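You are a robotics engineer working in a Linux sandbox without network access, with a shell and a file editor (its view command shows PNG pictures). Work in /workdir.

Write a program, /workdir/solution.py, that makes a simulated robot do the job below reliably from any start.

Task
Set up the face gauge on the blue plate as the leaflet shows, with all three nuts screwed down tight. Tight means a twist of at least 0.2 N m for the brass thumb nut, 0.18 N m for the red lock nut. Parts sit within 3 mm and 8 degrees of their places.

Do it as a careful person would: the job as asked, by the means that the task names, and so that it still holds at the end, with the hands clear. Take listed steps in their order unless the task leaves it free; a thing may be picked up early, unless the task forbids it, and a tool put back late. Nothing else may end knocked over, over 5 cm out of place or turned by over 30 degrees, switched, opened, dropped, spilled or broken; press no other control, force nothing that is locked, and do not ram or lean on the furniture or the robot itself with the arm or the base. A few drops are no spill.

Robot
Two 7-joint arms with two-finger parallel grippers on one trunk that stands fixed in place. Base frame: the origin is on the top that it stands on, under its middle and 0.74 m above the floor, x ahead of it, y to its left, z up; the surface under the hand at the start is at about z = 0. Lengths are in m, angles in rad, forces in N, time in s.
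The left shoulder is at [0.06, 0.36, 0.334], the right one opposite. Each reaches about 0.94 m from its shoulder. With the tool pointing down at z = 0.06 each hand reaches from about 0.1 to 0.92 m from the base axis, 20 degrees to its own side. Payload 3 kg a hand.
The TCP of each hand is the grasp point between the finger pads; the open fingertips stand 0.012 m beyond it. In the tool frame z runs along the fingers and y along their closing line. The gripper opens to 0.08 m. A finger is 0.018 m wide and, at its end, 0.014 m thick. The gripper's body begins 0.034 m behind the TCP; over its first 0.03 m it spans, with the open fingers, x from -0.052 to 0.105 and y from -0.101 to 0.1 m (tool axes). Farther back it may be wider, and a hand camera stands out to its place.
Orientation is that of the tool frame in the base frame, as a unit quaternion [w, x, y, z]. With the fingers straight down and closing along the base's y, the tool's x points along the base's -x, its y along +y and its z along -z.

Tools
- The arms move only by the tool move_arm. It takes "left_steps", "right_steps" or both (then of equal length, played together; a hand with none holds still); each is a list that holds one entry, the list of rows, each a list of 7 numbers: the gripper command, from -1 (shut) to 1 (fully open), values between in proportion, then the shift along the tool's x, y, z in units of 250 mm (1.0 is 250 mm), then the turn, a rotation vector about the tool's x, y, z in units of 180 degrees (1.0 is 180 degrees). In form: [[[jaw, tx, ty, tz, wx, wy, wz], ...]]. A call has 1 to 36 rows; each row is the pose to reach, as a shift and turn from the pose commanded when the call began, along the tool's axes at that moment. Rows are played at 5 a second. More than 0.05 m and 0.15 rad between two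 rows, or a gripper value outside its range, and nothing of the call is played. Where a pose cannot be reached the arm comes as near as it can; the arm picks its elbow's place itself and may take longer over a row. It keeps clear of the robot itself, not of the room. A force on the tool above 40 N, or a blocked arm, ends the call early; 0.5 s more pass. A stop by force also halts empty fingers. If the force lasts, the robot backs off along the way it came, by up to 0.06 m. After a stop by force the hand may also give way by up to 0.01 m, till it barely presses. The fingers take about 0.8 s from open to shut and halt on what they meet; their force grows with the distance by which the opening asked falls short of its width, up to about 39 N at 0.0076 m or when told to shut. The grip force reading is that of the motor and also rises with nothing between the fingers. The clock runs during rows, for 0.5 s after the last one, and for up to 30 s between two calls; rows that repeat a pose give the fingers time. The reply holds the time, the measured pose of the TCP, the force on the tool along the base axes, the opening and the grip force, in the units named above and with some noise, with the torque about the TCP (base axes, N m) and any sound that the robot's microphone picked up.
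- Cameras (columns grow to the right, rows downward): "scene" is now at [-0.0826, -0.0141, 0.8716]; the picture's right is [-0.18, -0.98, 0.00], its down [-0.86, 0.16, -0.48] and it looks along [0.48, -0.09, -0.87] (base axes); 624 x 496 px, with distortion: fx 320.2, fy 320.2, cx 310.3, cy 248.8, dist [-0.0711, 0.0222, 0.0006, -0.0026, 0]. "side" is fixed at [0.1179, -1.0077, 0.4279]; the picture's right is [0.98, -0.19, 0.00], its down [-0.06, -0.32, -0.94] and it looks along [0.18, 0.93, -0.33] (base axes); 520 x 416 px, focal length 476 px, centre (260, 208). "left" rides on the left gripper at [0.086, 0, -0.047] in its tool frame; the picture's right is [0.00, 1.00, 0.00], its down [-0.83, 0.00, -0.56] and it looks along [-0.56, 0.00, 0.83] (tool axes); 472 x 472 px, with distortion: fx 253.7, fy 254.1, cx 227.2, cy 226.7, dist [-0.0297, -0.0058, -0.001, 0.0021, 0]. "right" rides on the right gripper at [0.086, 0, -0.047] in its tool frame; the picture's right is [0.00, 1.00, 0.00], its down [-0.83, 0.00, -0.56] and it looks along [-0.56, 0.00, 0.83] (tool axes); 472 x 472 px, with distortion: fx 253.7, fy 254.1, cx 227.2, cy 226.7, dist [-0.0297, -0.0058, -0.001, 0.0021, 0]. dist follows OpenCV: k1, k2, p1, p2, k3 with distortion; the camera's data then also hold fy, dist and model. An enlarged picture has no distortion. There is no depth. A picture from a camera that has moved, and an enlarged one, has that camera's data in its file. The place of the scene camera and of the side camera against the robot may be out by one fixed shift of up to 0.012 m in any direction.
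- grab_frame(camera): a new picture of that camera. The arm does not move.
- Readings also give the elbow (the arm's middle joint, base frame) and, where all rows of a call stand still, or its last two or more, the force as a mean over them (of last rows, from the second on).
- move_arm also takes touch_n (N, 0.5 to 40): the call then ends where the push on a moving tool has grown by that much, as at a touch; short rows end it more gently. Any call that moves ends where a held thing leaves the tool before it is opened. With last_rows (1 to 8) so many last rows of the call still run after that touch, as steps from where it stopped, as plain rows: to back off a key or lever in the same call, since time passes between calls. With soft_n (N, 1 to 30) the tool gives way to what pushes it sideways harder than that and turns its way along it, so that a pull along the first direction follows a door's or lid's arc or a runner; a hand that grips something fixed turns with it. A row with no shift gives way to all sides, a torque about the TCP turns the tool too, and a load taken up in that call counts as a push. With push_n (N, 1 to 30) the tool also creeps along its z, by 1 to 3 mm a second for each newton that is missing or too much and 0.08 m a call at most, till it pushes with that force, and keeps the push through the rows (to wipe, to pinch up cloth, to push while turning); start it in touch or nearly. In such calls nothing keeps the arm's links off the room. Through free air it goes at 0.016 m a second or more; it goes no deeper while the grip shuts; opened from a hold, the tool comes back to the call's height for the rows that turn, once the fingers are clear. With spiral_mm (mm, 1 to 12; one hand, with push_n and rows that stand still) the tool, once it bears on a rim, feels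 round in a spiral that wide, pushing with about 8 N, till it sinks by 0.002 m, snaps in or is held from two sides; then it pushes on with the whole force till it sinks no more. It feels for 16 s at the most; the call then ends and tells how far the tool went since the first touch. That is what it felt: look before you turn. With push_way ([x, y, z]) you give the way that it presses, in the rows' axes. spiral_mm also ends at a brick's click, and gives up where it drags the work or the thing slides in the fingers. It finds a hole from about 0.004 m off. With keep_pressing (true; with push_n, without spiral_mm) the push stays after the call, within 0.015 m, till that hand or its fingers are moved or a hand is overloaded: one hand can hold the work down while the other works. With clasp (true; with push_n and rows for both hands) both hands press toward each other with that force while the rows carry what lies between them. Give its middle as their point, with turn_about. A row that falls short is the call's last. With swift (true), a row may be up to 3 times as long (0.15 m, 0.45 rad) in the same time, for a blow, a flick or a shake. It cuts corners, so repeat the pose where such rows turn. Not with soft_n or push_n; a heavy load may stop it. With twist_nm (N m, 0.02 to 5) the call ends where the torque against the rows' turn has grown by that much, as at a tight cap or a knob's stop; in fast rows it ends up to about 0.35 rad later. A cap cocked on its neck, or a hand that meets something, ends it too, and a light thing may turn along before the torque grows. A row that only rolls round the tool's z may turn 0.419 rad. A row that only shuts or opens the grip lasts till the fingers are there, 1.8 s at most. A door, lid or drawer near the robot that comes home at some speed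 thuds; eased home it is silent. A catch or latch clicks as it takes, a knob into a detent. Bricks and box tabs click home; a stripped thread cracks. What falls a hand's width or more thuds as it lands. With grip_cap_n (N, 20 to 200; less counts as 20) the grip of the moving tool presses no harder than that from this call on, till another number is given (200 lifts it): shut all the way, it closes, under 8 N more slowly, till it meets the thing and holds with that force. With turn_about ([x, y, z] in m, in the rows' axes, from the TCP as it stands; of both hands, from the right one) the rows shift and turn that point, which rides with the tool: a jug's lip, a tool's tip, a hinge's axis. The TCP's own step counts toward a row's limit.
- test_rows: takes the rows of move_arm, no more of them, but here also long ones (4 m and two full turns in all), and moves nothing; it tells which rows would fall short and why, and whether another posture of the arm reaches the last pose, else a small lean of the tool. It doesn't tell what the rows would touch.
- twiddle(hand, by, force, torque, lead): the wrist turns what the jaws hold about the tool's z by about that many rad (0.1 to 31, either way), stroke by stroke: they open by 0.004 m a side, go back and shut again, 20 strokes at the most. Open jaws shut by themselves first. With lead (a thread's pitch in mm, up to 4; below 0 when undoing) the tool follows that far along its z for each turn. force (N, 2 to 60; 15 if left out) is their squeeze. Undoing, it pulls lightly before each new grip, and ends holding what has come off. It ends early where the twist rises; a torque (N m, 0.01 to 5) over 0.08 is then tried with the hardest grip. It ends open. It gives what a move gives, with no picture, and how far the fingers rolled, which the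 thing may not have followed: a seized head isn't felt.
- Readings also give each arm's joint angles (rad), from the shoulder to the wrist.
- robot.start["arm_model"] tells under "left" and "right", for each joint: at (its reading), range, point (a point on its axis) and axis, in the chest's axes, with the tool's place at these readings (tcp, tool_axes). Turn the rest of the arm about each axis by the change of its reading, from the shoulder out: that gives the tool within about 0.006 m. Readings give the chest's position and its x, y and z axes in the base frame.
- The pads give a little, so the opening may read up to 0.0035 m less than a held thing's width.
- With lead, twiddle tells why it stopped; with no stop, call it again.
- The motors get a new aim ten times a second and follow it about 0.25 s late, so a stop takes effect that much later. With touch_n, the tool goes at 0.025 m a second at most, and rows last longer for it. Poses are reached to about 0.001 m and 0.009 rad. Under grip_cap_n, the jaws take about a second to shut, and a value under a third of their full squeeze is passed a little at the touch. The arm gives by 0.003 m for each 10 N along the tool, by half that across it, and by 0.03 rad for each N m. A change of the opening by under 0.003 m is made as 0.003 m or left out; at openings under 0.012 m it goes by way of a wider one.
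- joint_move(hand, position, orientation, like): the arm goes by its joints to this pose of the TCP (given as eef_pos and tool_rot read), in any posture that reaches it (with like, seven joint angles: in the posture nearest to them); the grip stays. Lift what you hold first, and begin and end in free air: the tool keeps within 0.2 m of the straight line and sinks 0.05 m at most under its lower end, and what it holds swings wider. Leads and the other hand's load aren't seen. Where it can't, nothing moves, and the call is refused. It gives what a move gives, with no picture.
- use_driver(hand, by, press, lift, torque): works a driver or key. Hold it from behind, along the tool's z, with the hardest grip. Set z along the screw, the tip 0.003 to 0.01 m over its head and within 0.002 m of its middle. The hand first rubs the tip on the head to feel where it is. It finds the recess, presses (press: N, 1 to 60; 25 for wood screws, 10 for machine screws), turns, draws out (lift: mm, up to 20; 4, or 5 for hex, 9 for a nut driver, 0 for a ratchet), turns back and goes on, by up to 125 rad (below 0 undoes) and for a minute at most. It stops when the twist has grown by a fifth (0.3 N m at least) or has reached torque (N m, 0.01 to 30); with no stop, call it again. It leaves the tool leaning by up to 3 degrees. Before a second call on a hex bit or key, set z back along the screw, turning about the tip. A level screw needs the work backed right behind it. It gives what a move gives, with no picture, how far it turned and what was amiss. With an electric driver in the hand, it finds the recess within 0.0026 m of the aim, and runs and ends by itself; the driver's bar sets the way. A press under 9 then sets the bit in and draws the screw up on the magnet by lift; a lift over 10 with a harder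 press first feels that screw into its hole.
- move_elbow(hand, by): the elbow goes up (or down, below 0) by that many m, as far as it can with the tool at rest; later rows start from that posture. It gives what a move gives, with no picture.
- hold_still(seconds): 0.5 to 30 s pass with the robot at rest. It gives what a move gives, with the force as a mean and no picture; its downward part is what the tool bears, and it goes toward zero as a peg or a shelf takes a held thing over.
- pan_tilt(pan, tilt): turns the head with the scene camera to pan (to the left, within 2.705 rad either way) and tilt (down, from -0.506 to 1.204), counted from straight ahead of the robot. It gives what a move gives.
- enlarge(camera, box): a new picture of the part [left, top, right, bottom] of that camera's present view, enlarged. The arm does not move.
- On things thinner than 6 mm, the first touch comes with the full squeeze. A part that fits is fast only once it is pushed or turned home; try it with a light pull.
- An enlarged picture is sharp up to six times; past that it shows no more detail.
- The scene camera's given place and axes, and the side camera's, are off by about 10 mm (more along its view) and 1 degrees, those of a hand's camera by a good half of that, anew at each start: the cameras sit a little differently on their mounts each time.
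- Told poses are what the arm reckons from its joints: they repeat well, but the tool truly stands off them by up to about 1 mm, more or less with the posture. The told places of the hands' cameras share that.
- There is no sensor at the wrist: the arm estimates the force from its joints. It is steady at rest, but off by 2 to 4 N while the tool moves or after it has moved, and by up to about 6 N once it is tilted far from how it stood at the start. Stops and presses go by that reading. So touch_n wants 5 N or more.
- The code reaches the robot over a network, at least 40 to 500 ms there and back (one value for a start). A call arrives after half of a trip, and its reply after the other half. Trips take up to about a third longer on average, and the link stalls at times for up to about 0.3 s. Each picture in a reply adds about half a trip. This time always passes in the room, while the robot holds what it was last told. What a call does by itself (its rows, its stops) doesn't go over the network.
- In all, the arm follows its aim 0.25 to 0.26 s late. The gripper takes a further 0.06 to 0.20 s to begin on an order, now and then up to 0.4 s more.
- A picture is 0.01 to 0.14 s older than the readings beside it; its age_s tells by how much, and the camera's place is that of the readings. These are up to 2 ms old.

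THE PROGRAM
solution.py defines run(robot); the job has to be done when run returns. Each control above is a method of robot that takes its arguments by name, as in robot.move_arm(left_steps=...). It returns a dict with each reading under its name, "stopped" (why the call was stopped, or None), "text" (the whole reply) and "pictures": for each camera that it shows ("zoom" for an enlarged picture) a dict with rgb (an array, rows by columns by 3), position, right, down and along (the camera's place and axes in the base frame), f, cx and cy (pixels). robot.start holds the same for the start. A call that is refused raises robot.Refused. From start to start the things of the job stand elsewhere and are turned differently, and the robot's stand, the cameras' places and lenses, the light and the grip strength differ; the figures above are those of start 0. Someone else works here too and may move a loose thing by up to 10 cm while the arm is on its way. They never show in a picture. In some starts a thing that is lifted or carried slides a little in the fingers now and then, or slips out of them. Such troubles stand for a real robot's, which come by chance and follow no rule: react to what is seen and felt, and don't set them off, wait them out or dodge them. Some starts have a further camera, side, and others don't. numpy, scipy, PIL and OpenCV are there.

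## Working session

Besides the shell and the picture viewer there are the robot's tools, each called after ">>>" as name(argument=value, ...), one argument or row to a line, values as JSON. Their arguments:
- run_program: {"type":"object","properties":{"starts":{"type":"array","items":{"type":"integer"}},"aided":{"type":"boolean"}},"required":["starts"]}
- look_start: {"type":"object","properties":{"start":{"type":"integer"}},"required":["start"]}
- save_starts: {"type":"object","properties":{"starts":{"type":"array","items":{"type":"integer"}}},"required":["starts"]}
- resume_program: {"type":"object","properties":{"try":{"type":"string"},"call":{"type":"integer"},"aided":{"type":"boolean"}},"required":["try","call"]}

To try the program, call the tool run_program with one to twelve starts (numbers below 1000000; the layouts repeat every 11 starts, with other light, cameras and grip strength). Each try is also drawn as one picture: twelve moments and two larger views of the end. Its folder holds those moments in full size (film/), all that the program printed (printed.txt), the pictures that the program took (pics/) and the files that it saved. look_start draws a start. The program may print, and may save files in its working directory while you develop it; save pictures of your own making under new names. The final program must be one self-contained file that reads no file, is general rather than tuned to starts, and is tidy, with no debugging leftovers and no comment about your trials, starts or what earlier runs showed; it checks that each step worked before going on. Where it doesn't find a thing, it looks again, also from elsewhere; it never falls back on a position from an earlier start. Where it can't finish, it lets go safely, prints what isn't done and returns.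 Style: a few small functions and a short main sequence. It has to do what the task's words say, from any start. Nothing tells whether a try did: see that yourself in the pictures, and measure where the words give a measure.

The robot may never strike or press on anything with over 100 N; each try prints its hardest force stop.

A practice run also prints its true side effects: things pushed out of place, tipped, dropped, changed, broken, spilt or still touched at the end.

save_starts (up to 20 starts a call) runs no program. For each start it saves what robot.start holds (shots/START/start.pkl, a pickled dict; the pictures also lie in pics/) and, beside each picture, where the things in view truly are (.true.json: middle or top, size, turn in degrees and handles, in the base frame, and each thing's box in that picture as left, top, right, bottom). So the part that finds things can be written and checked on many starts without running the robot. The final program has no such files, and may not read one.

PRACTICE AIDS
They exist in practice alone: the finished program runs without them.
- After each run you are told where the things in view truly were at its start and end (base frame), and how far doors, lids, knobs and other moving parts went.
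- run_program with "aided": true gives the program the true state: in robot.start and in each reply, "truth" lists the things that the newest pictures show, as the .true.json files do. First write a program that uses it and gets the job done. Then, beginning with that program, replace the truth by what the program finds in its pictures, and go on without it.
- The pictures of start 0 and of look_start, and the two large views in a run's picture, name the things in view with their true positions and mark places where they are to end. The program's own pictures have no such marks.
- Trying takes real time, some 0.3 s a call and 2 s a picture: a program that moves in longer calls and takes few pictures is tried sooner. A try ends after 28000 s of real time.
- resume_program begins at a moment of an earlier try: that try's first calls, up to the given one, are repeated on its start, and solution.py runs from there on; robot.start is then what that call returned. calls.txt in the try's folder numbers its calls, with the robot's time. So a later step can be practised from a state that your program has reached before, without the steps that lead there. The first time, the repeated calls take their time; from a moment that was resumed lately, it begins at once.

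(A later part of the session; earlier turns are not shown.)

```bash
cd /workdir && cat src/65_seats* src/70_handling*
```

```text
# ---------------------------------------------------------------- the leaflet

class Seat:
    """Where a part belongs: on the plate or on the column (mm), how deep it goes in, and for a nut its thread and twist."""

    def __init__(self, name, x, y, z, depth, yaw=0, on_column=False, lead=0.0, twist=0.0):
        self.kind, self.place = KINDS[name], shift(x * MM, y * MM, z * MM) @ turn(yaw * DEG * Z)
        self.depth, self.on_column, self.lead, self.twist, self.thing = depth * MM, on_column, lead, twist, None

    def pose(self, plate, column):
        return (KINDS["column"].nearest(column, plate) if self.on_column else plate) @ self.place


def leaflet_steps():
    """The seats of each step of the leaflet, in its order."""
    return [[Seat("button", *hole, 0, 12) for hole in BUTTON_HOLES],
            [Seat("pilot", 0, 0, 0, 15.4)],
            [Seat("ring", 0, 0, 12, 22)],
            [Seat("sleeve", *stud, 0, 51.4) for stud in STUDS],
            [Seat("clamp", *stud, 27.4, 24, yaw=-90 * np.sign(stud[1])) for stud in STUDS],
            [Seat("brass nut", *stud, 38.4, 13, lead=1.25, twist=0.2) for stud in STUDS],
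            [Seat("column", *SOCKET, 0, 17)],
            [Seat("dial", 0, 0, 58.2, 26.2, on_column=True)],
            [Seat("red nut", 0, 0, 72.1, 12.3, on_column=True, lead=1.0, twist=0.18)]]


def seat_pose(bench, seat):
    column = next((thing.pose for thing in bench.things if thing.shape is COLUMN), None)
    return seat.pose(bench.plate, column)


def seat_station(bench, thing, seat, above=0.0):
    poses = shift(z=above) @ seat_pose(bench, seat) @ symmetries(thing.kind)
    return Station(bench, thing, poses, seat.depth, turning=seat.lead > 0)


def own_station(bench, thing):
    return Station(bench, thing, thing.pose @ symmetries(thing.kind), taking=True)


def spare_station(bench, thing, near):
    """A free spot on the table a little way from a point, with all the ways in which a thing may be laid there."""
    spots = block(range(190, 461, 30), range(-420, 421, 30), [0])
    room = cKDTree(Obstacles(bench.solids()).points[:, :2]).query(spots[:, :2])[0] - thing.shape.radius
    spot = spots[np.argmin(np.abs(np.linalg.norm((spots - near)[:, :2], axis=1) - 0.06) - 10 * np.minimum(room, 0.09))]
    rests = [shift(z=0.5 * MM) @ thing.kind.lying(up, 0) @ S for up in thing.kind.rests
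             for S in symmetries(thing.kind)[:1 if abs(up[2]) > 0.99 else None]]
    options = [(T, 0) for T in rests] + [(shift(z=2 * MM) @ T, 4) for T in rests if thing.in_hand is not None]
    if thing.in_hand is not None:
        # As a last resort it is let go just over the table, however it hangs from the fingers.
        reach = max(apply(thing.in_hand, thing.shape.corners)[:, 2].max(), 0.012)
        options.append((shift(z=reach + 2 * MM) @ DOWN @ thing.in_hand, 20))
    options = [(turn(yaw * DEG * Z) @ T, cost) for T, cost in options for yaw in range(0, 360, 30)]
    poses = [shift(*(spot - apply(T, thing.shape.middle))[:2]) @ T for T, _ in options]
    return Station(bench, thing, poses, costs=np.array([cost for _, cost in options]))


def plan_pick(bench, thing, seat):
    """The hold with which to pick up a thing so that it can go to its seat, by a hand-over if need be; or None."""
    source, target = own_station(bench, thing), seat_station(bench, thing, seat)
    best = one_handed(bench.arms, thing.kind, source, target)
    log("direct", best and best[0])  # DEBUG
    if not best or best[0] > 14:
        best = two_handed(bench, thing.kind, ranked(thing.kind, source),
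                          lambda grip: [hold for hold in (source.hold(arm, grip) for arm in bench.arms) if hold], target,
                          best[0] - 2 if best else TOO_COSTLY) or best
        log("relay", best and (best[0], *map(describe, best[2:])))  # DEBUG


def plan_shift(bench, thing):
    """The hold with which to pick up a thing so that it can be laid on a free spot; or None."""
    best = one_handed(bench.arms, thing.kind, own_station(bench, thing), spare_station(bench, thing, thing.middle()))


# ---------------------------------------------------------------- close looks

def inspect(bench, arm, thing):
    """Sets right the poses of a loose thing and its neighbours from a close look; the thing is lost if it is not there."""
    view = arm.look(thing.corners(), border=0.025)
    for other in bench.loose():
        if other is not thing and view.inside(view.project(other.corners())).mean() > 0.3:
            score, T = Finder(view, bench.solids(other)).best(other.kind, other.pose)
            if score > 0.5 and gap(T, other.pose)[0] < 5 * MM:
                other.pose = T
    finder = Finder(view, bench.solids(thing))
    options = finder.polished(thing.kind, thing.pose, 0) + finder.candidates(thing.kind, finder.view.project(thing.middle()).astype(int), 0.012)
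    score, T = max(options, key=lambda option: option[0])
    log("inspect", view.number, thing.kind.name, [round(float(s), 2) for s, _ in options], ((apply(T, thing.shape.middle) - thing.middle()) / MM).round(1), T[2, :3].round(2))  # DEBUG
    if score < 0.45:
        bench.ghosts.append(thing.middle())
        raise Lost(thing, thing.middle(), f"the {thing.kind.name} is not where it was seen")
    thing.pose, thing.examined = thing.kind.nearest(T, thing.pose), True


IN_FINGERS = np.array([2 * MM, 0.2 * MM, 2 * MM, 0.01, 0.1, 0.01])


def measure_load(bench, arm):
    """Finds how the held part really sits between the fingers."""
    thing = arm.load
    view = arm.look(apply(arm.tool @ thing.in_hand, thing.shape.corners), border=0.008).within(arm.tool)
    view = view.reduced(9000 / view.scale(np.zeros(3)))
    starts = [np.eye(4)] + [shift(x * MM, 0, z * MM) @ turn(pitch * Y)
                            for x, z, pitch in itertools.product((0, -3, 3), (0, 3, 6, 9), (0, -0.25, 0.25))]
    options = []
    for start in starts:
        T = fit([view], thing.shape, start @ thing.in_hand, IN_FINGERS, (14, 10, 7, 5, 4, 3, 2))
        options.append((support([view], thing.shape, T), T))
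        if options[0][0] > 0.55:
            break
    score, T = max(options, key=lambda option: option[0])
    log("in hand", view.number, thing.kind.name, score, len(options), (change(thing.in_hand, T) / [MM, MM, MM, DEG, DEG, DEG]).round(2))  # DEBUG
    if score > 0.3:
        thing.in_hand = thing.kind.nearest(T, thing.in_hand)


NEARLY = np.array([MM, MM, 0.5 * MM, 0.002, 0.002, 0.004])
ON_POST = np.array([0.1 * MM, 0.1 * MM, 2 * MM, 0.002, 0.002, 0.02])
IN_SOCKET = np.array([0.1 * MM, 0.1 * MM, 0.1 * MM, 0.01, 0.01, 0.02])


def sight_seat(bench, arm, seat):
    """The seat's pose as this arm has it from where it is now."""
    held, spot = (arm.load.shape, arm.tool @ arm.load.in_hand), seat_pose(bench, seat)[:3, 3]
    view = arm.look([spot, apply(bench.plate, PLATE.middle * [1, 1, 0])], border=0.075)
    covers = [held] + [solid for solid in bench.solids() if solid[0] is not PLATE]
    plate = fit([view], PLATE, bench.plate, NEARLY, (7, 5, 4, 3, 2, 2), covers)
    log("plate", view.number, support([view], PLATE, plate, covers), (change(bench.plate, plate) / [MM, MM, MM, DEG, DEG, DEG]).round(2))  # DEBUG
    if support([view], PLATE, plate, covers) < 0.3 or gap(plate, bench.plate)[0] > 3 * MM:
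        plate = bench.plate
    if not seat.on_column:
        return seat.pose(plate, None)
    column = next(thing for thing in bench.things if thing.shape is COLUMN)
    view = arm.look(column.corners(), border=0.005)
    covers = [held] + bench.solids(column)
    T = fit([view], COLUMN, plate @ inverse(bench.plate) @ column.pose, IN_SOCKET, (10, 7, 5, 4, 3, 2, 2), covers)
    log("column", view.number, support([view], COLUMN, T, covers), (change(column.pose, T) / [MM, MM, MM, DEG, DEG, DEG]).round(2))  # DEBUG
    return seat.pose(plate, T)


def height_in_seat(bench, arm, thing, seat, place):
    """Looks for a thing in its seat or part of the way into it; sets its pose and gives its height, or None."""
    covers, start = bench.solids(thing), thing.kind.nearest(place, thing.pose)
    view = arm.look([apply(shift(z=up) @ start, thing.shape.corners) for up in (0, seat.depth)], border=0.01)
    view, options = view.reduced(4500 / view.scale(place[:3, 3])), []
    for up in np.arange(0, seat.depth + MM, 3 * MM):
        T = fit([view], thing.shape, shift(z=up) @ start, ON_POST, (8, 6, 5, 4, 3, 2, 2), covers)
        if gap(T, shift(z=T[2, 3] - start[2, 3]) @ start)[0] < 2 * MM:
            options.append((support([view], thing.shape, T, covers), T))
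    score, T = max(options, key=lambda option: option[0], default=(0, start))
    log("seated", view.number, score, (change(start, T) / [MM, MM, MM, DEG, DEG, DEG]).round(2), "t", arm.reply["t"])  # DEBUG
    if score < 0.45:
        return None
    thing.pose = T
    return T[2, 3] - start[2, 3]


# ---------------------------------------------------------------- taking and leaving

HOME, TWIST_MARGIN = 1.8 * MM, 1.6


def close_in(arm, T):
    """Takes the open hand along its fingers to T, feeling for anything in the way; tells whether it got there."""
    before = T @ shift(z=-0.028)
    if not arm.can_move(before, T):
        log("cannot", arm.name)  # DEBUG
        return False
    if arm.move(before, touch_n=12):
        arm.settle(before)
        arm.slide(T[:3, 3] - before[:3, 3], pace=0.004, hold=2, touch_n=8)
    log("in", arm.reply["stopped"], (change(T, arm.tool) / [MM, MM, MM, DEG, DEG, DEG]).round(2))  # DEBUG
    if gap(arm.tool, T)[0] < 2.5 * MM:
        return True
    arm.move(T @ shift(z=-LOOK_BACK))
    return False


def close_on(arm, thing, width):
    """Shuts the jaws on a thing; the reading that follows makes sure that it is between them."""
    arm.set_jaws(SHUT)
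    log("closed", arm.name, arm.width / MM, "of", width / MM, arm.reply[f"{arm.name}_grasp_force"], arm.force)  # DEBUG
    if not width - 4.2 * MM < arm.width < width + 2.5 * MM:
        arm.set_jaws(max(arm.width, width) + 8 * MM)
        arm.move(arm.tool @ shift(z=-LOOK_BACK), pace=0.012)
        raise Lost(thing, thing.middle(), f"the fingers did not close on the {thing.kind.name}")
    arm.load, arm.span, thing.in_hand = thing, width, inverse(arm.tool) @ thing.pose


def let_go(arm, play):
    """Opens the jaws just enough and draws the hand back along its fingers."""
    arm.load = None
    arm.set_jaws(arm.span + play)
    arm.slide(-0.02 * arm.tool[:3, 2], pace=0.007, hold=0)
    arm.slide((0.02 - LOOK_BACK) * arm.tool[:3, 2])


def leave(arm, play):
    """Lets go of the held thing where it is."""
    thing = arm.load
    thing.pose, thing.in_hand = arm.tool @ thing.in_hand, None
    let_go(arm, play)


def held_grip(arm):
    return Grip(inverse(arm.load.in_hand), arm.span, 0.0)


def approach(bench, hold):
    """Brings the arm to the start of a hold's way; a hold that it cannot get to is not tried again."""
    if not bench.bring(hold.arm, hold.joints, hold.station.spot):
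        bench.barred.append(hold)
        raise Trouble(f"the {hold.arm.name} arm found no way")


def pick(bench, thing, hold, plan):
    """Picks up a thing. After each close look at it, plan() gives the hold anew."""
    for _ in range(4):
        arm = hold.arm
        log("hold", thing.kind.name, thing.middle(), arm.name, describe(hold.grip), hold.cost, hold.play)  # DEBUG
        approach(bench, hold)
        arm.set_jaws(hold.grip.width + hold.play)
        inspect(bench, arm, thing)
        last, hold = hold, plan()
        if hold is None:
            return
        if hold.arm is arm and np.less(gap(arm.tool, hold.tool @ shift(z=-LOOK_BACK)), (0.025, 0.3)).all():
            break
    else:
        bench.barred.append(hold)
        return
    if abs(hold.grip.width + hold.play - last.grip.width - last.play) > MM:
        arm.set_jaws(hold.grip.width + hold.play)
    if not close_in(arm, hold.tool):
        bench.barred.append(hold)
        raise Trouble(f"the hand did not get to the {thing.kind.name}")
    close_on(arm, thing, hold.grip.width)
    arm.slide(hold.station.rise[1], pace=0.007, hold=0)
    arm.slide(hold.station.rise[-1] - hold.station.rise[1])


def lower(arm, goal, above, force):
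    """Lowers the held part from that height over its goal until it is there or bears on something; gives the height left."""
    tip = arm.load.in_hand[:3, 3]
    arm.move(shift(z=above) @ goal)
    arm.settle(shift(z=above) @ goal, tip)
    arm.slide(-(above + 0.3 * MM) * Z, pace=0.003, hold=2, touch_n=force)
    log("lowered", bool(arm.reply["stopped"]), ((apply(arm.tool, tip) - apply(goal, tip)) / MM).round(2), arm.force)  # DEBUG
    return arm.tool[2, 3] - goal[2, 3]


def feel_in(arm, goal):
    """Feels round for the hole with the part pressed on its rim; gives the height left."""
    arm.play(arm.rows([arm.tool], hold=3), push_n=10, spiral_mm=3, push_way=(-arm.tool[2, :3]).tolist())
    log("spiral", arm.reply["stopped"], (change(goal, arm.tool)[:3] / MM).round(2), arm.force)  # DEBUG
    return arm.tool[2, 3] - goal[2, 3]


def press_home(arm, seat, goal):
    """Lowers the held part into its seat, feeling for the way in if it bears on the rim."""
    if lower(arm, goal, seat.depth + 0.004, 12) > HOME and feel_in(arm, goal) > HOME:
        name = arm.load.kind.name
        arm.slide((goal[2, 3] + seat.depth + 0.018 - arm.tool[2, 3]) * Z, pace=0.01)
        raise Trouble(f"the {name} did not go into its seat")


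def twiddle(arm, seat, by):
    """Turns the nut between the jaws by so many radians at most; tells whether it has become tight."""
    arm.read(arm.robot.twiddle(hand=arm.name, by=by, force=15, torque=TWIST_MARGIN * seat.twist, lead=math.copysign(seat.lead, by)))
    log("twiddle", arm.tool[:3, 3], arm.force, arm.joints[6], arm.width, brief(arm.reply))  # DEBUG
    return "torque asked for" in (arm.reply["stopped"] or "")


def screw_down(bench, arm, seat, place, goal):
    """Runs the held nut down its thread and tightens it; tells whether it is tight at the foot of the thread."""
    if lower(arm, goal, seat.depth + 0.004, 6) > seat.depth - 2 * MM:
        feel_in(arm, goal)
    thing, grip = arm.load, held_grip(arm)
    thing.pose, thing.in_hand, arm.load = arm.tool @ thing.in_hand, None, None
    for _ in range(3):
        tight = False
        for _ in range(6):
            if not tight and arm.tool[2, 3] > goal[2, 3] - 2.5 * MM:
                tight = twiddle(arm, seat, 31)
        thing.pose = thing.kind.nearest(thing.pose, arm.tool @ inverse(grip.tool))
        let_go(arm, TWIDDLE_PLAY)
        height = height_in_seat(bench, arm, thing, seat, place)
        if height is None:
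            raise Lost(thing, place[:3, 3], f"the {thing.kind.name} is not on its thread")
        if tight and height < 2.5 * MM:
            return True
        if close_in(arm, thing.pose @ shift(*-grip.tool[:2, 3]) @ grip.tool) and tight:
            twiddle(arm, seat, -2 * math.pi)
    let_go(arm, TWIDDLE_PLAY)
    return False


def insert(bench, arm, seat, hold):
    """Puts the held part in its seat, and makes sure by touch and by eye that it is home."""
    thing = arm.load
    approach(bench, hold)
    arm.move(shift(z=seat.depth + 0.018) @ hold.tool)
    place = sight_seat(bench, arm, seat)
    measure_load(bench, arm)
    goal = thing.kind.nearest(place, arm.tool @ thing.in_hand) @ inverse(thing.in_hand)
    if np.greater(gap(goal, hold.tool), (4 * MM, 0.06)).any():
        return
    if seat.lead:
        home = screw_down(bench, arm, seat, place, goal)
    else:
        press_home(arm, seat, goal)
        leave(arm, hold.play)
        height = height_in_seat(bench, arm, thing, seat, place)
        if height is None:
            raise Lost(thing, place[:3, 3], f"the {thing.kind.name} does not show in its seat")
        home = height < 3 * MM
    if home:
        thing.pose = seat_pose(bench, seat)
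        thing.seated, seat.thing = True, thing


def put_down(bench, arm):
    """Lays the held thing on a free spot of the table."""
    thing = arm.load
    measure_load(bench, arm)
    hold = spare_station(bench, thing, arm.tool[:3, 3]).hold(arm, held_grip(arm))
    if hold is None:
        bench.barred.clear()
        raise Trouble(f"there is no room to lay the {thing.kind.name} down")
    approach(bench, hold)
    lower(arm, hold.tool, 0.012, 8)
    leave(arm, 10 * MM)
    thing.pose, thing.examined, thing.misses = hold.tool @ inverse(hold.grip.tool), False, 0
    thing.pose[2, 3] -= thing.corners()[:, 2].min()


def plan_take(bench, giver, target):
    """The grip with which the other hand can take the held thing over and bring it to the target, or None."""
    give = held_grip(giver)
    best = two_handed(bench, giver.load.kind, [(0.0, give)], lambda _: [Hold(0.0, giver, give)], target)
    return best and best[2]


def hand_over(bench, giver, take, target):
    """Passes the held thing to the other hand."""
    thing, taker = giver.load, bench.other(giver)
    log("hand over", describe(held_grip(giver)), describe(take))  # DEBUG
    bench.park(taker)
    if not any(travel(giver, bench.obstacles(giver), joints) for _, _, joints in meetings(bench, giver, held_grip(giver), take)[:4]):
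        raise Trouble("the hands found no place to meet")
    measure_load(bench, giver)
    T = giver.tool @ thing.in_hand
    way = [T @ take.tool @ shift(z=-back) for back in (LOOK_BACK, 0)]
    posture = crowding(held_grip(giver), take) < np.inf and bench.obstacles(taker).posture(taker, *way, hands=False)
    if not posture:
        raise Trouble("the other hand cannot come to the part")
    taker.set_jaws(take.width + 8 * MM)
    bench.go(taker, posture[1])
    view, covers = taker.look(apply(T, thing.shape.corners), border=0.012), [(fingers(round(giver.width, 4)), giver.tool)]
    view = view.reduced(6000 / view.scale(T[:3, 3]))
    seen = fit([view], thing.shape, T, NEARLY * [1, 1, 2, 3, 3, 1.5], (16, 12, 9, 7, 5, 4, 3, 2), covers)
    log("offered", view.number, support([view], thing.shape, seen, covers), (change(T, seen) / [MM, MM, MM, DEG, DEG, DEG]).round(2))  # DEBUG
    thing.pose = thing.kind.nearest(seen, T) if support([view], thing.shape, seen, covers) > 0.3 else T
    giver.read(taker.reply)
    if not close_in(taker, thing.pose @ take.tool):
        raise Trouble("the other hand did not get to the part")
    close_on(taker, thing, take.width)
    giver.read(taker.reply)
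    let_go(giver, 5 * MM)
    bench.park(giver)
```

```bash
cd /workdir && cat src/80_job* src/90_main* build.py dev/harness.py dev/exp3.py dev/tools.py dev/t16.py dev/mkstate.py
```

```text
# ---------------------------------------------------------------- the job

def find_again(bench, kind):
    """Looks for what was lost: with the head first, then with the hands."""
    near, bench.lost_near = bench.lost_near, None
    survey(bench, bench_picture(bench), (0.6, 0.38))
    search(bench, [other for other in KINDS.values() if other is kind or other.name in PINCHES], bench.plate[:3, 3] if near is None else near)
    if not bench.loose(kind):
        raise Trouble(f"no {kind.name} was found")


def examine(bench, thing):
    """Takes a close look at a thing from wherever a hand's camera can see it."""
    thing.examined = True
    arm = take_vantage(bench, bench.arms, thing.middle(), 0.2, np.arange(8) * math.pi / 4, (0, 0.4))
    if arm:
        inspect(bench, arm, thing)


def shift_aside(bench, thing):
    """Moves a loose thing to a free spot; tells whether there was a way to."""
    hold = thing.kind.name in PINCHES and plan_shift(bench, thing)
    if hold:
        log("shift aside", thing.kind.name)  # DEBUG
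        pick(bench, thing, hold, lambda: plan_shift(bench, thing))
        if hold.arm.load or bench.other(hold.arm).load:
            put_down(bench, bench.holder())
    return bool(hold)


def in_the_way(bench, seat):
    """The loose things that lie where the seat's part has to go."""
    place = seat_pose(bench, seat)
    return [thing for thing in bench.loose() if any(
        clearance(thing.shape, thing.pose, [(seat.kind.shape, shift(z=up) @ place)]) < 2 * MM for up in (0, seat.depth / 2, seat.depth))]


def fetch(bench, seat):
    """Picks up a part for the seat, or else moves what keeps it from that."""
    if bench.lost_near is not None or not bench.loose(seat.kind):
        find_again(bench, seat.kind)
    place, blocking = seat_pose(bench, seat)[:3, 3], in_the_way(bench, seat)
    things = sorted(bench.loose(seat.kind), key=lambda thing: np.linalg.norm(thing.middle() - place) - thing.pose[2, 2] - 3 * (thing in blocking))
    for thing in things:
        hold = set(blocking) <= {thing} and plan_pick(bench, thing, seat)
        if hold:
            return pick(bench, thing, hold, lambda: plan_pick(bench, thing, seat))
    if not things[0].examined:
        return examine(bench, things[0])
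    crowded = not one_handed(bench.arms, seat.kind, seat_station(bench, things[0], seat))
    spot = place if crowded else things[0].middle()
    nearby = sorted(bench.loose(), key=lambda thing: np.linalg.norm(thing.middle() - spot))[:4]
    if not any(shift_aside(bench, thing) for thing in blocking or nearby):
        bench.barred.clear()
        raise Trouble(f"there is no way to take the {seat.kind.name}")


def deliver(bench, arm, seat):
    """Takes the held thing one stage nearer to the seat: into it, into the other hand, or to a better place to be gripped."""
    target = seat_station(bench, arm.load, seat, above=MM)
    if arm.load.kind is not seat.kind:
        return put_down(bench, arm)
    hold = target.hold(arm, held_grip(arm))
    log("deliver", hold and hold.cost, describe(held_grip(arm)))  # DEBUG
    if not hold or hold.cost > 14:
        measure_load(bench, arm)
        hold, take = target.hold(arm, held_grip(arm)), plan_take(bench, arm, target)
        if take and (not hold or hold.cost > 14):
            return hand_over(bench, arm, take, target)
    return insert(bench, arm, seat, hold) if hold else put_down(bench, arm)


def recover(bench, seat, trouble):
    """Lifts the hands clear of the work. What is lost is forgotten, unless it has dropped into its seat."""
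    for arm in bench.arms:
        if arm.tool[2, 3] < 0.13:
            arm.slide((0.13 - arm.tool[2, 3]) * Z, pace=0.015)
    if isinstance(trouble, Lost) and not bench.holder():
        thing, place = trouble.thing, seat_pose(bench, seat)
        thing.in_hand, thing.pose = None, place
        bench.things.remove(thing)
        bench.lost_near = trouble.near
        if thing.kind is seat.kind and np.linalg.norm((trouble.near - place[:3, 3])[:2]) < 0.07:
            arm = take_vantage(bench, bench.arms, place[:3, 3], 0.22, np.arange(8) * math.pi / 4, (0,))
            if arm and height_in_seat(bench, arm, thing, seat, place) is not None:
                bench.things.append(thing)
                bench.lost_near = None


def install(bench, seat):
    """Gets a part into its seat, going on from whatever state each stage leaves."""
    trouble = None
    for _ in range(24):
        try:
            if trouble:
                pending, trouble = trouble, None
                recover(bench, seat, pending)
            if bench.holder():
                deliver(bench, bench.holder(), seat)
            else:
                fetch(bench, seat)
        except (Trouble, bench.robot.Refused) as error:
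            trouble = error
            print(f"{seat.kind.name}: {error}")
            log("TROUBLE", error)  # DEBUG
        if seat.thing:
            bench.barred.clear()
            return
    raise Trouble(f"the {seat.kind.name} could not be fitted")


def clear_away(bench):
    """Lays down whatever is still held and takes both hands away from the work."""
    for _ in range(3):
        try:
            if bench.holder():
                put_down(bench, bench.holder())
            for arm in bench.arms:
                bench.park(arm)
            return
        except (Trouble, bench.robot.Refused) as error:
            print(error)


def run(robot):
    bench = Bench(robot)
    seats = [seat for step in leaflet_steps() for seat in step]
    try:
        get_bearings(bench)
        for seat in seats:
            install(bench, seat)
    except (Trouble, robot.Refused) as error:
        print(error)
    clear_away(bench)
    undone = [seat.kind.name for seat in seats if not seat.thing]
    print("Not fitted: " + ", ".join(undone) if undone else "The face gauge is set up and its three nuts are tight.")
import glob,sys
final='final' in sys.argv
extra=[a for a in sys.argv[1:] if a.endswith('.py')]
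code=''.join(open(f).read() for f in sorted(glob.glob('/workdir/src/*.py'))+extra)
if final:
    code=''.join(l for l in code.splitlines(True) if '# DEBUG' not in l)
    import re; code=re.sub(r'\n{4,}','\n\n\n',code)
compile(code,'solution.py','exec'); open('/workdir/solution.py','w').write(code); print(len(code.splitlines()),'lines')


def count_calls(robot, first=0):
    class Counting:
        calls = first
        def __getattr__(self, name):
            value = getattr(robot, name)
            if name in ("start", "Refused"): return value
            def call(**k):
                reply = value(**k)
                Counting.calls += 1
                return reply
            return call
    return Counting()

def save_state(bench, steps, tag):
    state = dict(plate=bench.plate, head=bench.head_mount, mounts=[a.mount for a in bench.arms], leaflet=bench.fixtures.get(LEAFLET), jaws=[a.jaws for a in bench.arms],
                 things=[(t.kind.name, t.pose, t.seated) for t in bench.things], seats=[[bench.things.index(s.thing) if s.thing in bench.things else None for s in step] for step in steps],
                 start={k: bench.robot.start[k] for k in ("arm_model", "chest position")}, calls=bench.robot.calls,
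                 lens={a.name: {k: v for k, v in bench.robot.start["pictures"][a.name].items() if k in ("f", "cx", "cy")} for a in bench.arms})
    pickle.dump(state, open(f"state_{bench.robot.calls}.pkl", "wb")); log("STATE", tag, bench.robot.calls)

def resumed(robot):
    import base64
    s = pickle.loads(base64.b64decode(STATE))
    robot.start.update(s["start"]); robot.start["pictures"] = {k: {**v, "rgb": np.zeros((472, 472, 3), np.uint8)} for k, v in s["lens"].items()}
    bench = Bench(count_calls(robot, s["calls"])); steps = leaflet_steps()
    del bench.fixtures[UNSEEN_PARTS], bench.fixtures[UNSEEN_LEAFLET]
    bench.plate, bench.head_mount = s["plate"], s["head"]; bench.fixtures[PLATE] = bench.fixtures[LABEL] = [s["plate"]]; bench.fixtures[LEAFLET] = s["leaflet"]
    for a, m, j in zip(bench.arms, s["mounts"], s["jaws"]): a.mount, a.jaws = m, j
    for name, T, seated in s["things"]:
        bench.things.append(Thing(KINDS[name], T)); bench.things[-1].seated = seated
    for step, ids in zip(steps, s["seats"]):
        for seat, i in zip(step, ids): seat.thing = None if i is None else bench.things[i]
    return bench, steps

def run(robot):
    import resource, traceback
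    try:
        if "STATE" in globals():
            bench, steps = resumed(robot)
        else:
            bench = Bench(count_calls(robot)); steps = leaflet_steps()
            get_bearings(bench); save_state(bench, steps, "bearings")
        for step in steps:
            for seat in step:
                if not seat.thing:
                    install(bench, seat); save_state(bench, steps, seat.kind.name)
        log("DONE")
    except Exception:
        log("FAILED", traceback.format_exc())
    clear_away(bench)
    log("MEM", resource.getrusage(0).ru_maxrss // 1024)
OFFLINE=True
import pickle, glob, json, sys, time
def load_src(*names):
    code=''.join(open(f).read() for f in sorted(glob.glob('/workdir/src/*.py')) if not names or any(n in f for n in names))
    exec(compile(code,'src','exec'),globals())
def overlay(view,items,zoom=2,covers=()):
    im=cv2.resize(view.rgb,None,fx=zoom,fy=zoom,interpolation=cv2.INTER_CUBIC)
    for k,(shape,T) in enumerate(items):
        _,px,_=view.edges(shape,T,covers)
        for u,v in (px+0.5)*zoom-0.5: cv2.circle(im,(int(round(u)),int(round(v))),1 if zoom>=2 else 0,[(255,0,0),(0,255,0),(255,0,255),(255,255,0),(0,255,255)][k%5],-1)
    return im
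def sheet(ims,path,cols=3):
    h=max(i.shape[0] for i in ims); w=max(i.shape[1] for i in ims)
    ims=[cv2.copyMakeBorder(i,0,h-i.shape[0],0,w-i.shape[1],0) for i in ims]
    while len(ims)%cols: ims.append(np.zeros_like(ims[0]))
    cv2.imwrite(path,np.vstack([np.hstack(ims[i:i+cols]) for i in range(0,len(ims),cols)])[:,:,::-1])
def measure(make,p0,views,Ts,free,reaches=(4,3,2,2,1.5),shared=False,slack=None,eps=0.05,covers=()):
    """Fit model parameters (dict) together with one pose per view (or one shared pose)."""
    p=dict(p0); Ts=list(Ts); nT=1 if shared else len(views)
    for reach in reaches:
        sh=make(p); ds=[]
        for k in free:
            q=dict(p); q[k]+=eps; ds.append(make(q))
        n=len(free)+6*nT; H=np.zeros((n,n)); g=np.zeros(n); res=[]
        H[range(len(free)),range(len(free))]+=1.0
        for j in range(nT): H[len(free)+6*j+np.arange(6),len(free)+6*j+np.arange(6)]+=1/np.square(FREE if slack is None else slack)
        for i,v in enumerate(views):
            j=0 if shared else i; T=Ts[j]
            P,N,o,w=v.match(sh,T,reach,covers)
            if not len(P): continue
            J=v.sensitivity(P,N,T[:3,3]); A=np.zeros((len(P),n)); A[:,len(free)+6*j:len(free)+6*j+6]=J
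            L=apply(inverse(T),P); idx=cKDTree(sh.points).query(L)[1]; tg=sh.tangents[idx]
            for k,d in enumerate(ds):
                ii=cKDTree(np.c_[d.points,0.01*np.abs(d.tangents)]).query(np.c_[L,0.01*np.abs(tg)])[1]
                dv=d.points[ii]-L; t2=d.tangents[ii]; dv-=t2*(dv*t2).sum(1,keepdims=True)
                A[:,k]=np.clip((J[:,:3]*(dv@T[:3,:3].T)).sum(1)/eps,-20,20)
            w=w/(1+(o/(0.5*reach))**2); H+=A.T@(A*w[:,None]); g+=A.T@(o*w); res.append(np.sqrt((w*o*o).sum()/w.sum()))
        x=np.linalg.solve(H,g)
        for k,name in enumerate(free): p[name]=float(p[name]+x[k])
        for j in range(nT): Ts[j]=nudge(Ts[j],x[len(free)+6*j:len(free)+6*j+6])
    print({k:round(p[k],2) for k in free},'rms',np.round(res,2))
    return p,Ts
def load_view(path):
    d=pickle.load(open(path,'rb')); v=View.__new__(View)
    v.camera=d['camera']; v.rgb=cv2.imdecode(d['png'],1); v.f=d['f']; v.centre=d['centre']; v.told=d['told']; v.pose=d['pose']; v.tool=d['tool']
    v.size=np.array(v.rgb.shape[1::-1]); v.covers=[]; v.number=int(path[-7:-4]); v.width=d.get('width')
    return v
def load_views(run):
    d=glob.glob(f'/workdir/runs/{run:03d}_*')[0]
    return {v.number:v for v in map(load_view,sorted(glob.glob(d+'/view_*.pkl')))}
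def load_views(run,start=None):
    d=glob.glob(f'/workdir/runs/{run:03d}_start{"*" if start is None else start}')[0]
    return {v.number:v for v in map(load_view,sorted(glob.glob(d+'/view_*.pkl')))}
exec(open('/workdir/dev/tools.py').read()); load_src(); exec(open('dev/truth_data.py').read())
import re
class R: pass
r=R(); r.start=pickle.load(open('shots/0/start.pkl','rb')); L=pickle.load(open('dev/layouts.pkl','rb'))
def make(n):
    b=Bench(r)
    for a in b.arms: a.joints=PARKED
    del b.fixtures[UNSEEN_PARTS],b.fixtures[UNSEEN_LEAFLET]; b.plate=L[n]['plate']; b.fixtures[PLATE]=[b.plate]; b.fixtures[LEAFLET]=[L[n]['leaflet']]
    b.things=[Thing(KINDS[k],T) for k,T in L[n]['things']]
    if n==5: b.things.append(Thing(KINDS['pilot'],shift(0.089,0.002,0.0154)))
    if n==0:
        b.things=[t for t in b.things if not (t.kind.name=='button' and t.pose[0,3]>0.3)]
        b.things.append(Thing(KINDS['button'],shift(0.353,0.063,0.006)@turn(math.pi/2*Y)))
    return b
if __name__=='__main__':
  for n in map(int,sys.argv[1:]):
    b=make(n); print('LAYOUT',n,[k for k in KINDS if b.missing(KINDS[k])])
    for step in leaflet_steps():
        for seat in step:
            t0=time.time(); th=b.loose(seat.kind)
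            if not th: continue
            th=th[0]; LOG=[]; log=lambda *a:LOG.append(a); p=plan_pick(b,th,seat); blk=[t.kind.name for t in in_the_way(b,seat)]
            if p is None: q=plan_shift(b,th); LOG.append(('shift',q and (q.cost,describe(q.grip))))
            if p is None or len(LOG)>1 or LOG[0][1]>7 or time.time()-t0>8 or blk: print(' ',seat.kind.name,blk,th.middle().round(2).tolist(),round(time.time()-t0,1),'s',p and (p.arm.name[0],describe(p.grip),'pick',round(float(p.cost),1),'tilt',round(math.acos(-p.tool[2,2])/DEG)),re.sub(r'np.float64\((\d+\.\d)\d*\)',r'\1',str(LOG)))
            th.pose=seat_pose(b,seat); th.seated=True
# python dev/mkstate.py RUNDIR CALL -> dev/state.py
import sys,pickle,base64
s=pickle.load(open(f'runs/{sys.argv[1]}/state_{sys.argv[2]}.pkl','rb'))
if 'start' not in s:
    st=pickle.load(open('shots/0/start.pkl','rb')); s['start']={k:st[k] for k in ('arm_model','chest position')}; s['calls']=int(sys.argv[2])
    s['lens']={a:{k:st['pictures'][a][k] for k in ('f','cx','cy')} for a in ('left','right')}
open('dev/state.py','w').write('\nSTATE = %r\n'%base64.b64encode(pickle.dumps(s)).decode())
```

```bash
cd /workdir && cat dev/t42.py dev/show.py dev/ed.py; grep -v "] check \|] found " runs/018_start198/log.txt | cut -c1-200 | grep -n -A12 -B8 "twiddle" | head -70; python - <<'E'
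import pickle
d=pickle.load(open('dev/lay_3.pkl','rb')); print(type(d), d.keys() if hasattr(d,'keys') else len(d))
E
```

```text
# inspect regression: python dev/t42.py RUN START...
exec(open('/workdir/dev/tools.py').read()); load_src(); import re
OFFLINE=False
class R: pass
r=R(); r.start=pickle.load(open('shots/0/start.pkl','rb')); rng=np.random.default_rng(1)
def from_state(s):
    b=Bench(r); del b.fixtures[UNSEEN_PARTS],b.fixtures[UNSEEN_LEAFLET]; b.plate=s['plate']; b.fixtures[PLATE]=b.fixtures[LABEL]=[b.plate]; b.fixtures[LEAFLET]=s['leaflet']
    for a in b.arms: a.joints=PARKED
    for k,T,seated in s['things']: b.things.append(Thing(KINDS[k],T)); b.things[-1].seated=seated
    return b
class Eye:
    def __init__(s,v): s.v=v; s.reply={'t':0}
    def look(s,*a,**k): return s.v
def hand_view(d,n):
    v=load_view(f'{d}/view_{n:03d}.pkl'); v.covers=[(fingers(round(v.width or 0.03,4)),v.tool)]; return v
if __name__=='__main__':
 for st in sys.argv[2:]:
  d=glob.glob(f'runs/{int(sys.argv[1]):03d}_start{st}')[0]; s=None; mid=None; out=[]; seen=set()
  for line in open(d+'/log.txt'):
    if m:=re.search(r'STATE .* (\d+)$',line): s=pickle.load(open(f'{d}/state_{m[1]}.pkl','rb')); mid=None
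    if m:=re.search(r'\] hold ([a-z ]+) (\[.*?\])',line): mid=np.array(eval(m[2]))
    if (m:=re.search(r'\] inspect (\d+) ([a-z ]+) \[',line)) and s:
        v=hand_view(d,int(m[1])); kind=KINDS[m[2]]; c=v.on_level(v.size/2,0.01) if mid is None else mid
        key=(kind.name,*(c/0.01).round()); 
        if key in seen or c[2]>0.05: continue
        seen.add(key); res=[]
        for trial in range(3):
            b=from_state(s); th=min(b.loose(kind),key=lambda t:np.linalg.norm(t.middle()-c),default=None)
            if th is None: th=Thing(kind,kind.lying(Z,0)); b.things.append(th)
            if trial: th.pose=kind.lying(kind.rests[rng.integers(len(kind.rests))],rng.uniform(0,6.3))
            if trial or np.linalg.norm(th.middle()-c)>0.005: th.pose=shift(*((c-th.middle())[:2]+bool(trial)*rng.uniform(-0.008,0.008,2)))@th.pose
            LOG=[]; log=lambda *a:LOG.append(a); t0=time.process_time()
            try: inspect(b,Eye(v),th)
            except Lost: pass
            sc=max(LOG[-1][3]); res.append((sc,th.middle(),th.pose[:3,2],th.pose[:3,0]*(kind.order==1)))
        bad=any(np.linalg.norm(x[1]-res[0][1])>0.001 or (x[2]@res[0][2] if kind.name not in('ring','sleeve') else abs(x[2]@res[0][2]))<0.98 or np.linalg.norm(x[3]-res[0][3])>0.1 for x in res)
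        out.append(f'{m[1]}{kind.name[:2]}{int(100*res[0][0])}'+('' if res[0][2][2]>0.99 else f'({res[0][2][2]:.1f})'))
        if bad: print('  DIFF',st,m[1],kind.name,[(x[0],x[1].round(4).tolist(),x[2].round(2).tolist()) for x in res])
  print(st,' '.join(out),f'{time.process_time()-t0:.1f}s')
# python dev/show.py RUN START N [N...] -> /tmp/s.png
exec(open('/workdir/dev/tools.py').read()); load_src()
run,start=int(sys.argv[1]),int(sys.argv[2]); d=glob.glob(f'/workdir/runs/{run:03d}_start{start}')[0]
ims=[]
for n in sys.argv[3:]:
    v=load_view(f'{d}/view_{int(n):03d}.pkl'); im=v.rgb.copy()
    if len(sys.argv)>4 and im.shape[1]>700: im=cv2.resize(im,None,fx=472/im.shape[0],fy=472/im.shape[0],interpolation=cv2.INTER_AREA)
    cv2.putText(im,n,(5,20),0,0.7,(255,255,0),2); ims.append(im)
sheet(ims,'/tmp/s.png',min(3,len(ims)))
def sub(f,a,b,n=1):
    f='/workdir/src/'+f; s=open(f).read(); assert s.count(a)==n,(f,a,s.count(a)); open(f,'w').write(s.replace(a,b))
def between(f,a,b,new):
    """replace from the start of a up to (not including) b; b=None: to the end"""
    f='/workdir/src/'+f; s=open(f).read(); assert s.count(a)==1,(f,a,s.count(a)); i=s.index(a); j=len(s) if b is None else s.index(b,i+1); open(f,'w').write(s[:i]+new+s[j:])
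155-[1483|220] inspect 67 brass nut [0.83, 0.83, 0.56, 0.44] [-1.1, -0.7, 0.0] [0.0, 0.0, 1.0]
156-[1489|227] direct 1.7983
157-[1500|227] in None [-0.14, -0.35, -0.51, 0.06, -0.1, -0.0]
158-[1501|227] closed left 24.7 of 26.2 42.3 [1.7, 1.3, -0.3]
159-[1509|229] deliver 0.0943 tcp [-0.1, -0.3, 16.2] z [0.0, 0.0, -1.0] x [0.5, 0.9, 0.0] w 26 c 0.0
160-[1521|230] plate 68 0.7967 [0.96, -0.86, 0.22, 0.11, 0.09, -0.03]
161-[1525|230] in hand 69 brass nut 0.7267 1 [0.71, 0.83, -0.78, 1.06, 0.38, -0.0]
162-[1539|230] lowered True [-0.04, -0.1, 7.53] [0.1, 0.4, -0.3]
163:[1611|230] twiddle [0.2949, -0.0599, 0.0812] [0.3, 0.8, -1.3] -3.313 0.0389 ['fingers rolled: 19.722', 'strokes: 7']
164:[1690|230] twiddle [0.295, -0.0598, 0.0805] [-1.0, -0.3, -0.6] -3.311 0.0389 ['fingers rolled: 15.708', 'strokes: 6']
165:[1741|230] twiddle [0.2946, -0.0597, 0.0813] [0.6, -0.2, -1.6] -2.281 0.0386 ['fingers rolled: 5.096', 'strokes: 4', 'stopped: the twist at the wrist rose to the torque asked for']
166-[1747|230] seated 70 0.3231 [-0.1, -0.09, 3.37, 0.03, -0.03, 0.0] t 1103.3
167-[1747|230] TROUBLE the brass nut is not on its thread
168-[1752|231] seated 71 0.397 [-0.1, -0.1, 1.19, 0.02, -0.03, -0.01] t 1107.4
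169-[1779|240] direct None
170-[1780|240] relay None
171-[1784|245] direct 3.5003
172-[1784|245] hold brass nut [0.322, -0.401, 0.0075] right tcp [-0.0, 0.0, 16.5] z [0.0, 0.0, -1.0] x [-1.0, 0.0, -0.0] w 26 c 1.5 1.594 0.008
173-[1800|246] inspect 73 brass nut [0.83, 0.84, 0.58, 0.42] [-0.6, -1.0, -0.0] [0.0, 0.0, 1.0]
174-[1804|250] direct 3.3057
175-[1811|250] in None [-0.36, -0.55, 0.21, -0.06, 0.1, -0.05]
176-[1812|250] closed right 25.0 of 26.2 41.9 [0.3, -0.1, 1.5]
177-[1819|254] deliver 0.7627 tcp [-0.3, -0.6, 16.7] z [-0.0, -0.0, -1.0] x [0.5, 0.9, -0.0] w 26 c 0.0
<class 'dict'> dict_keys(['plate', 'leaflet', 'things'])
```

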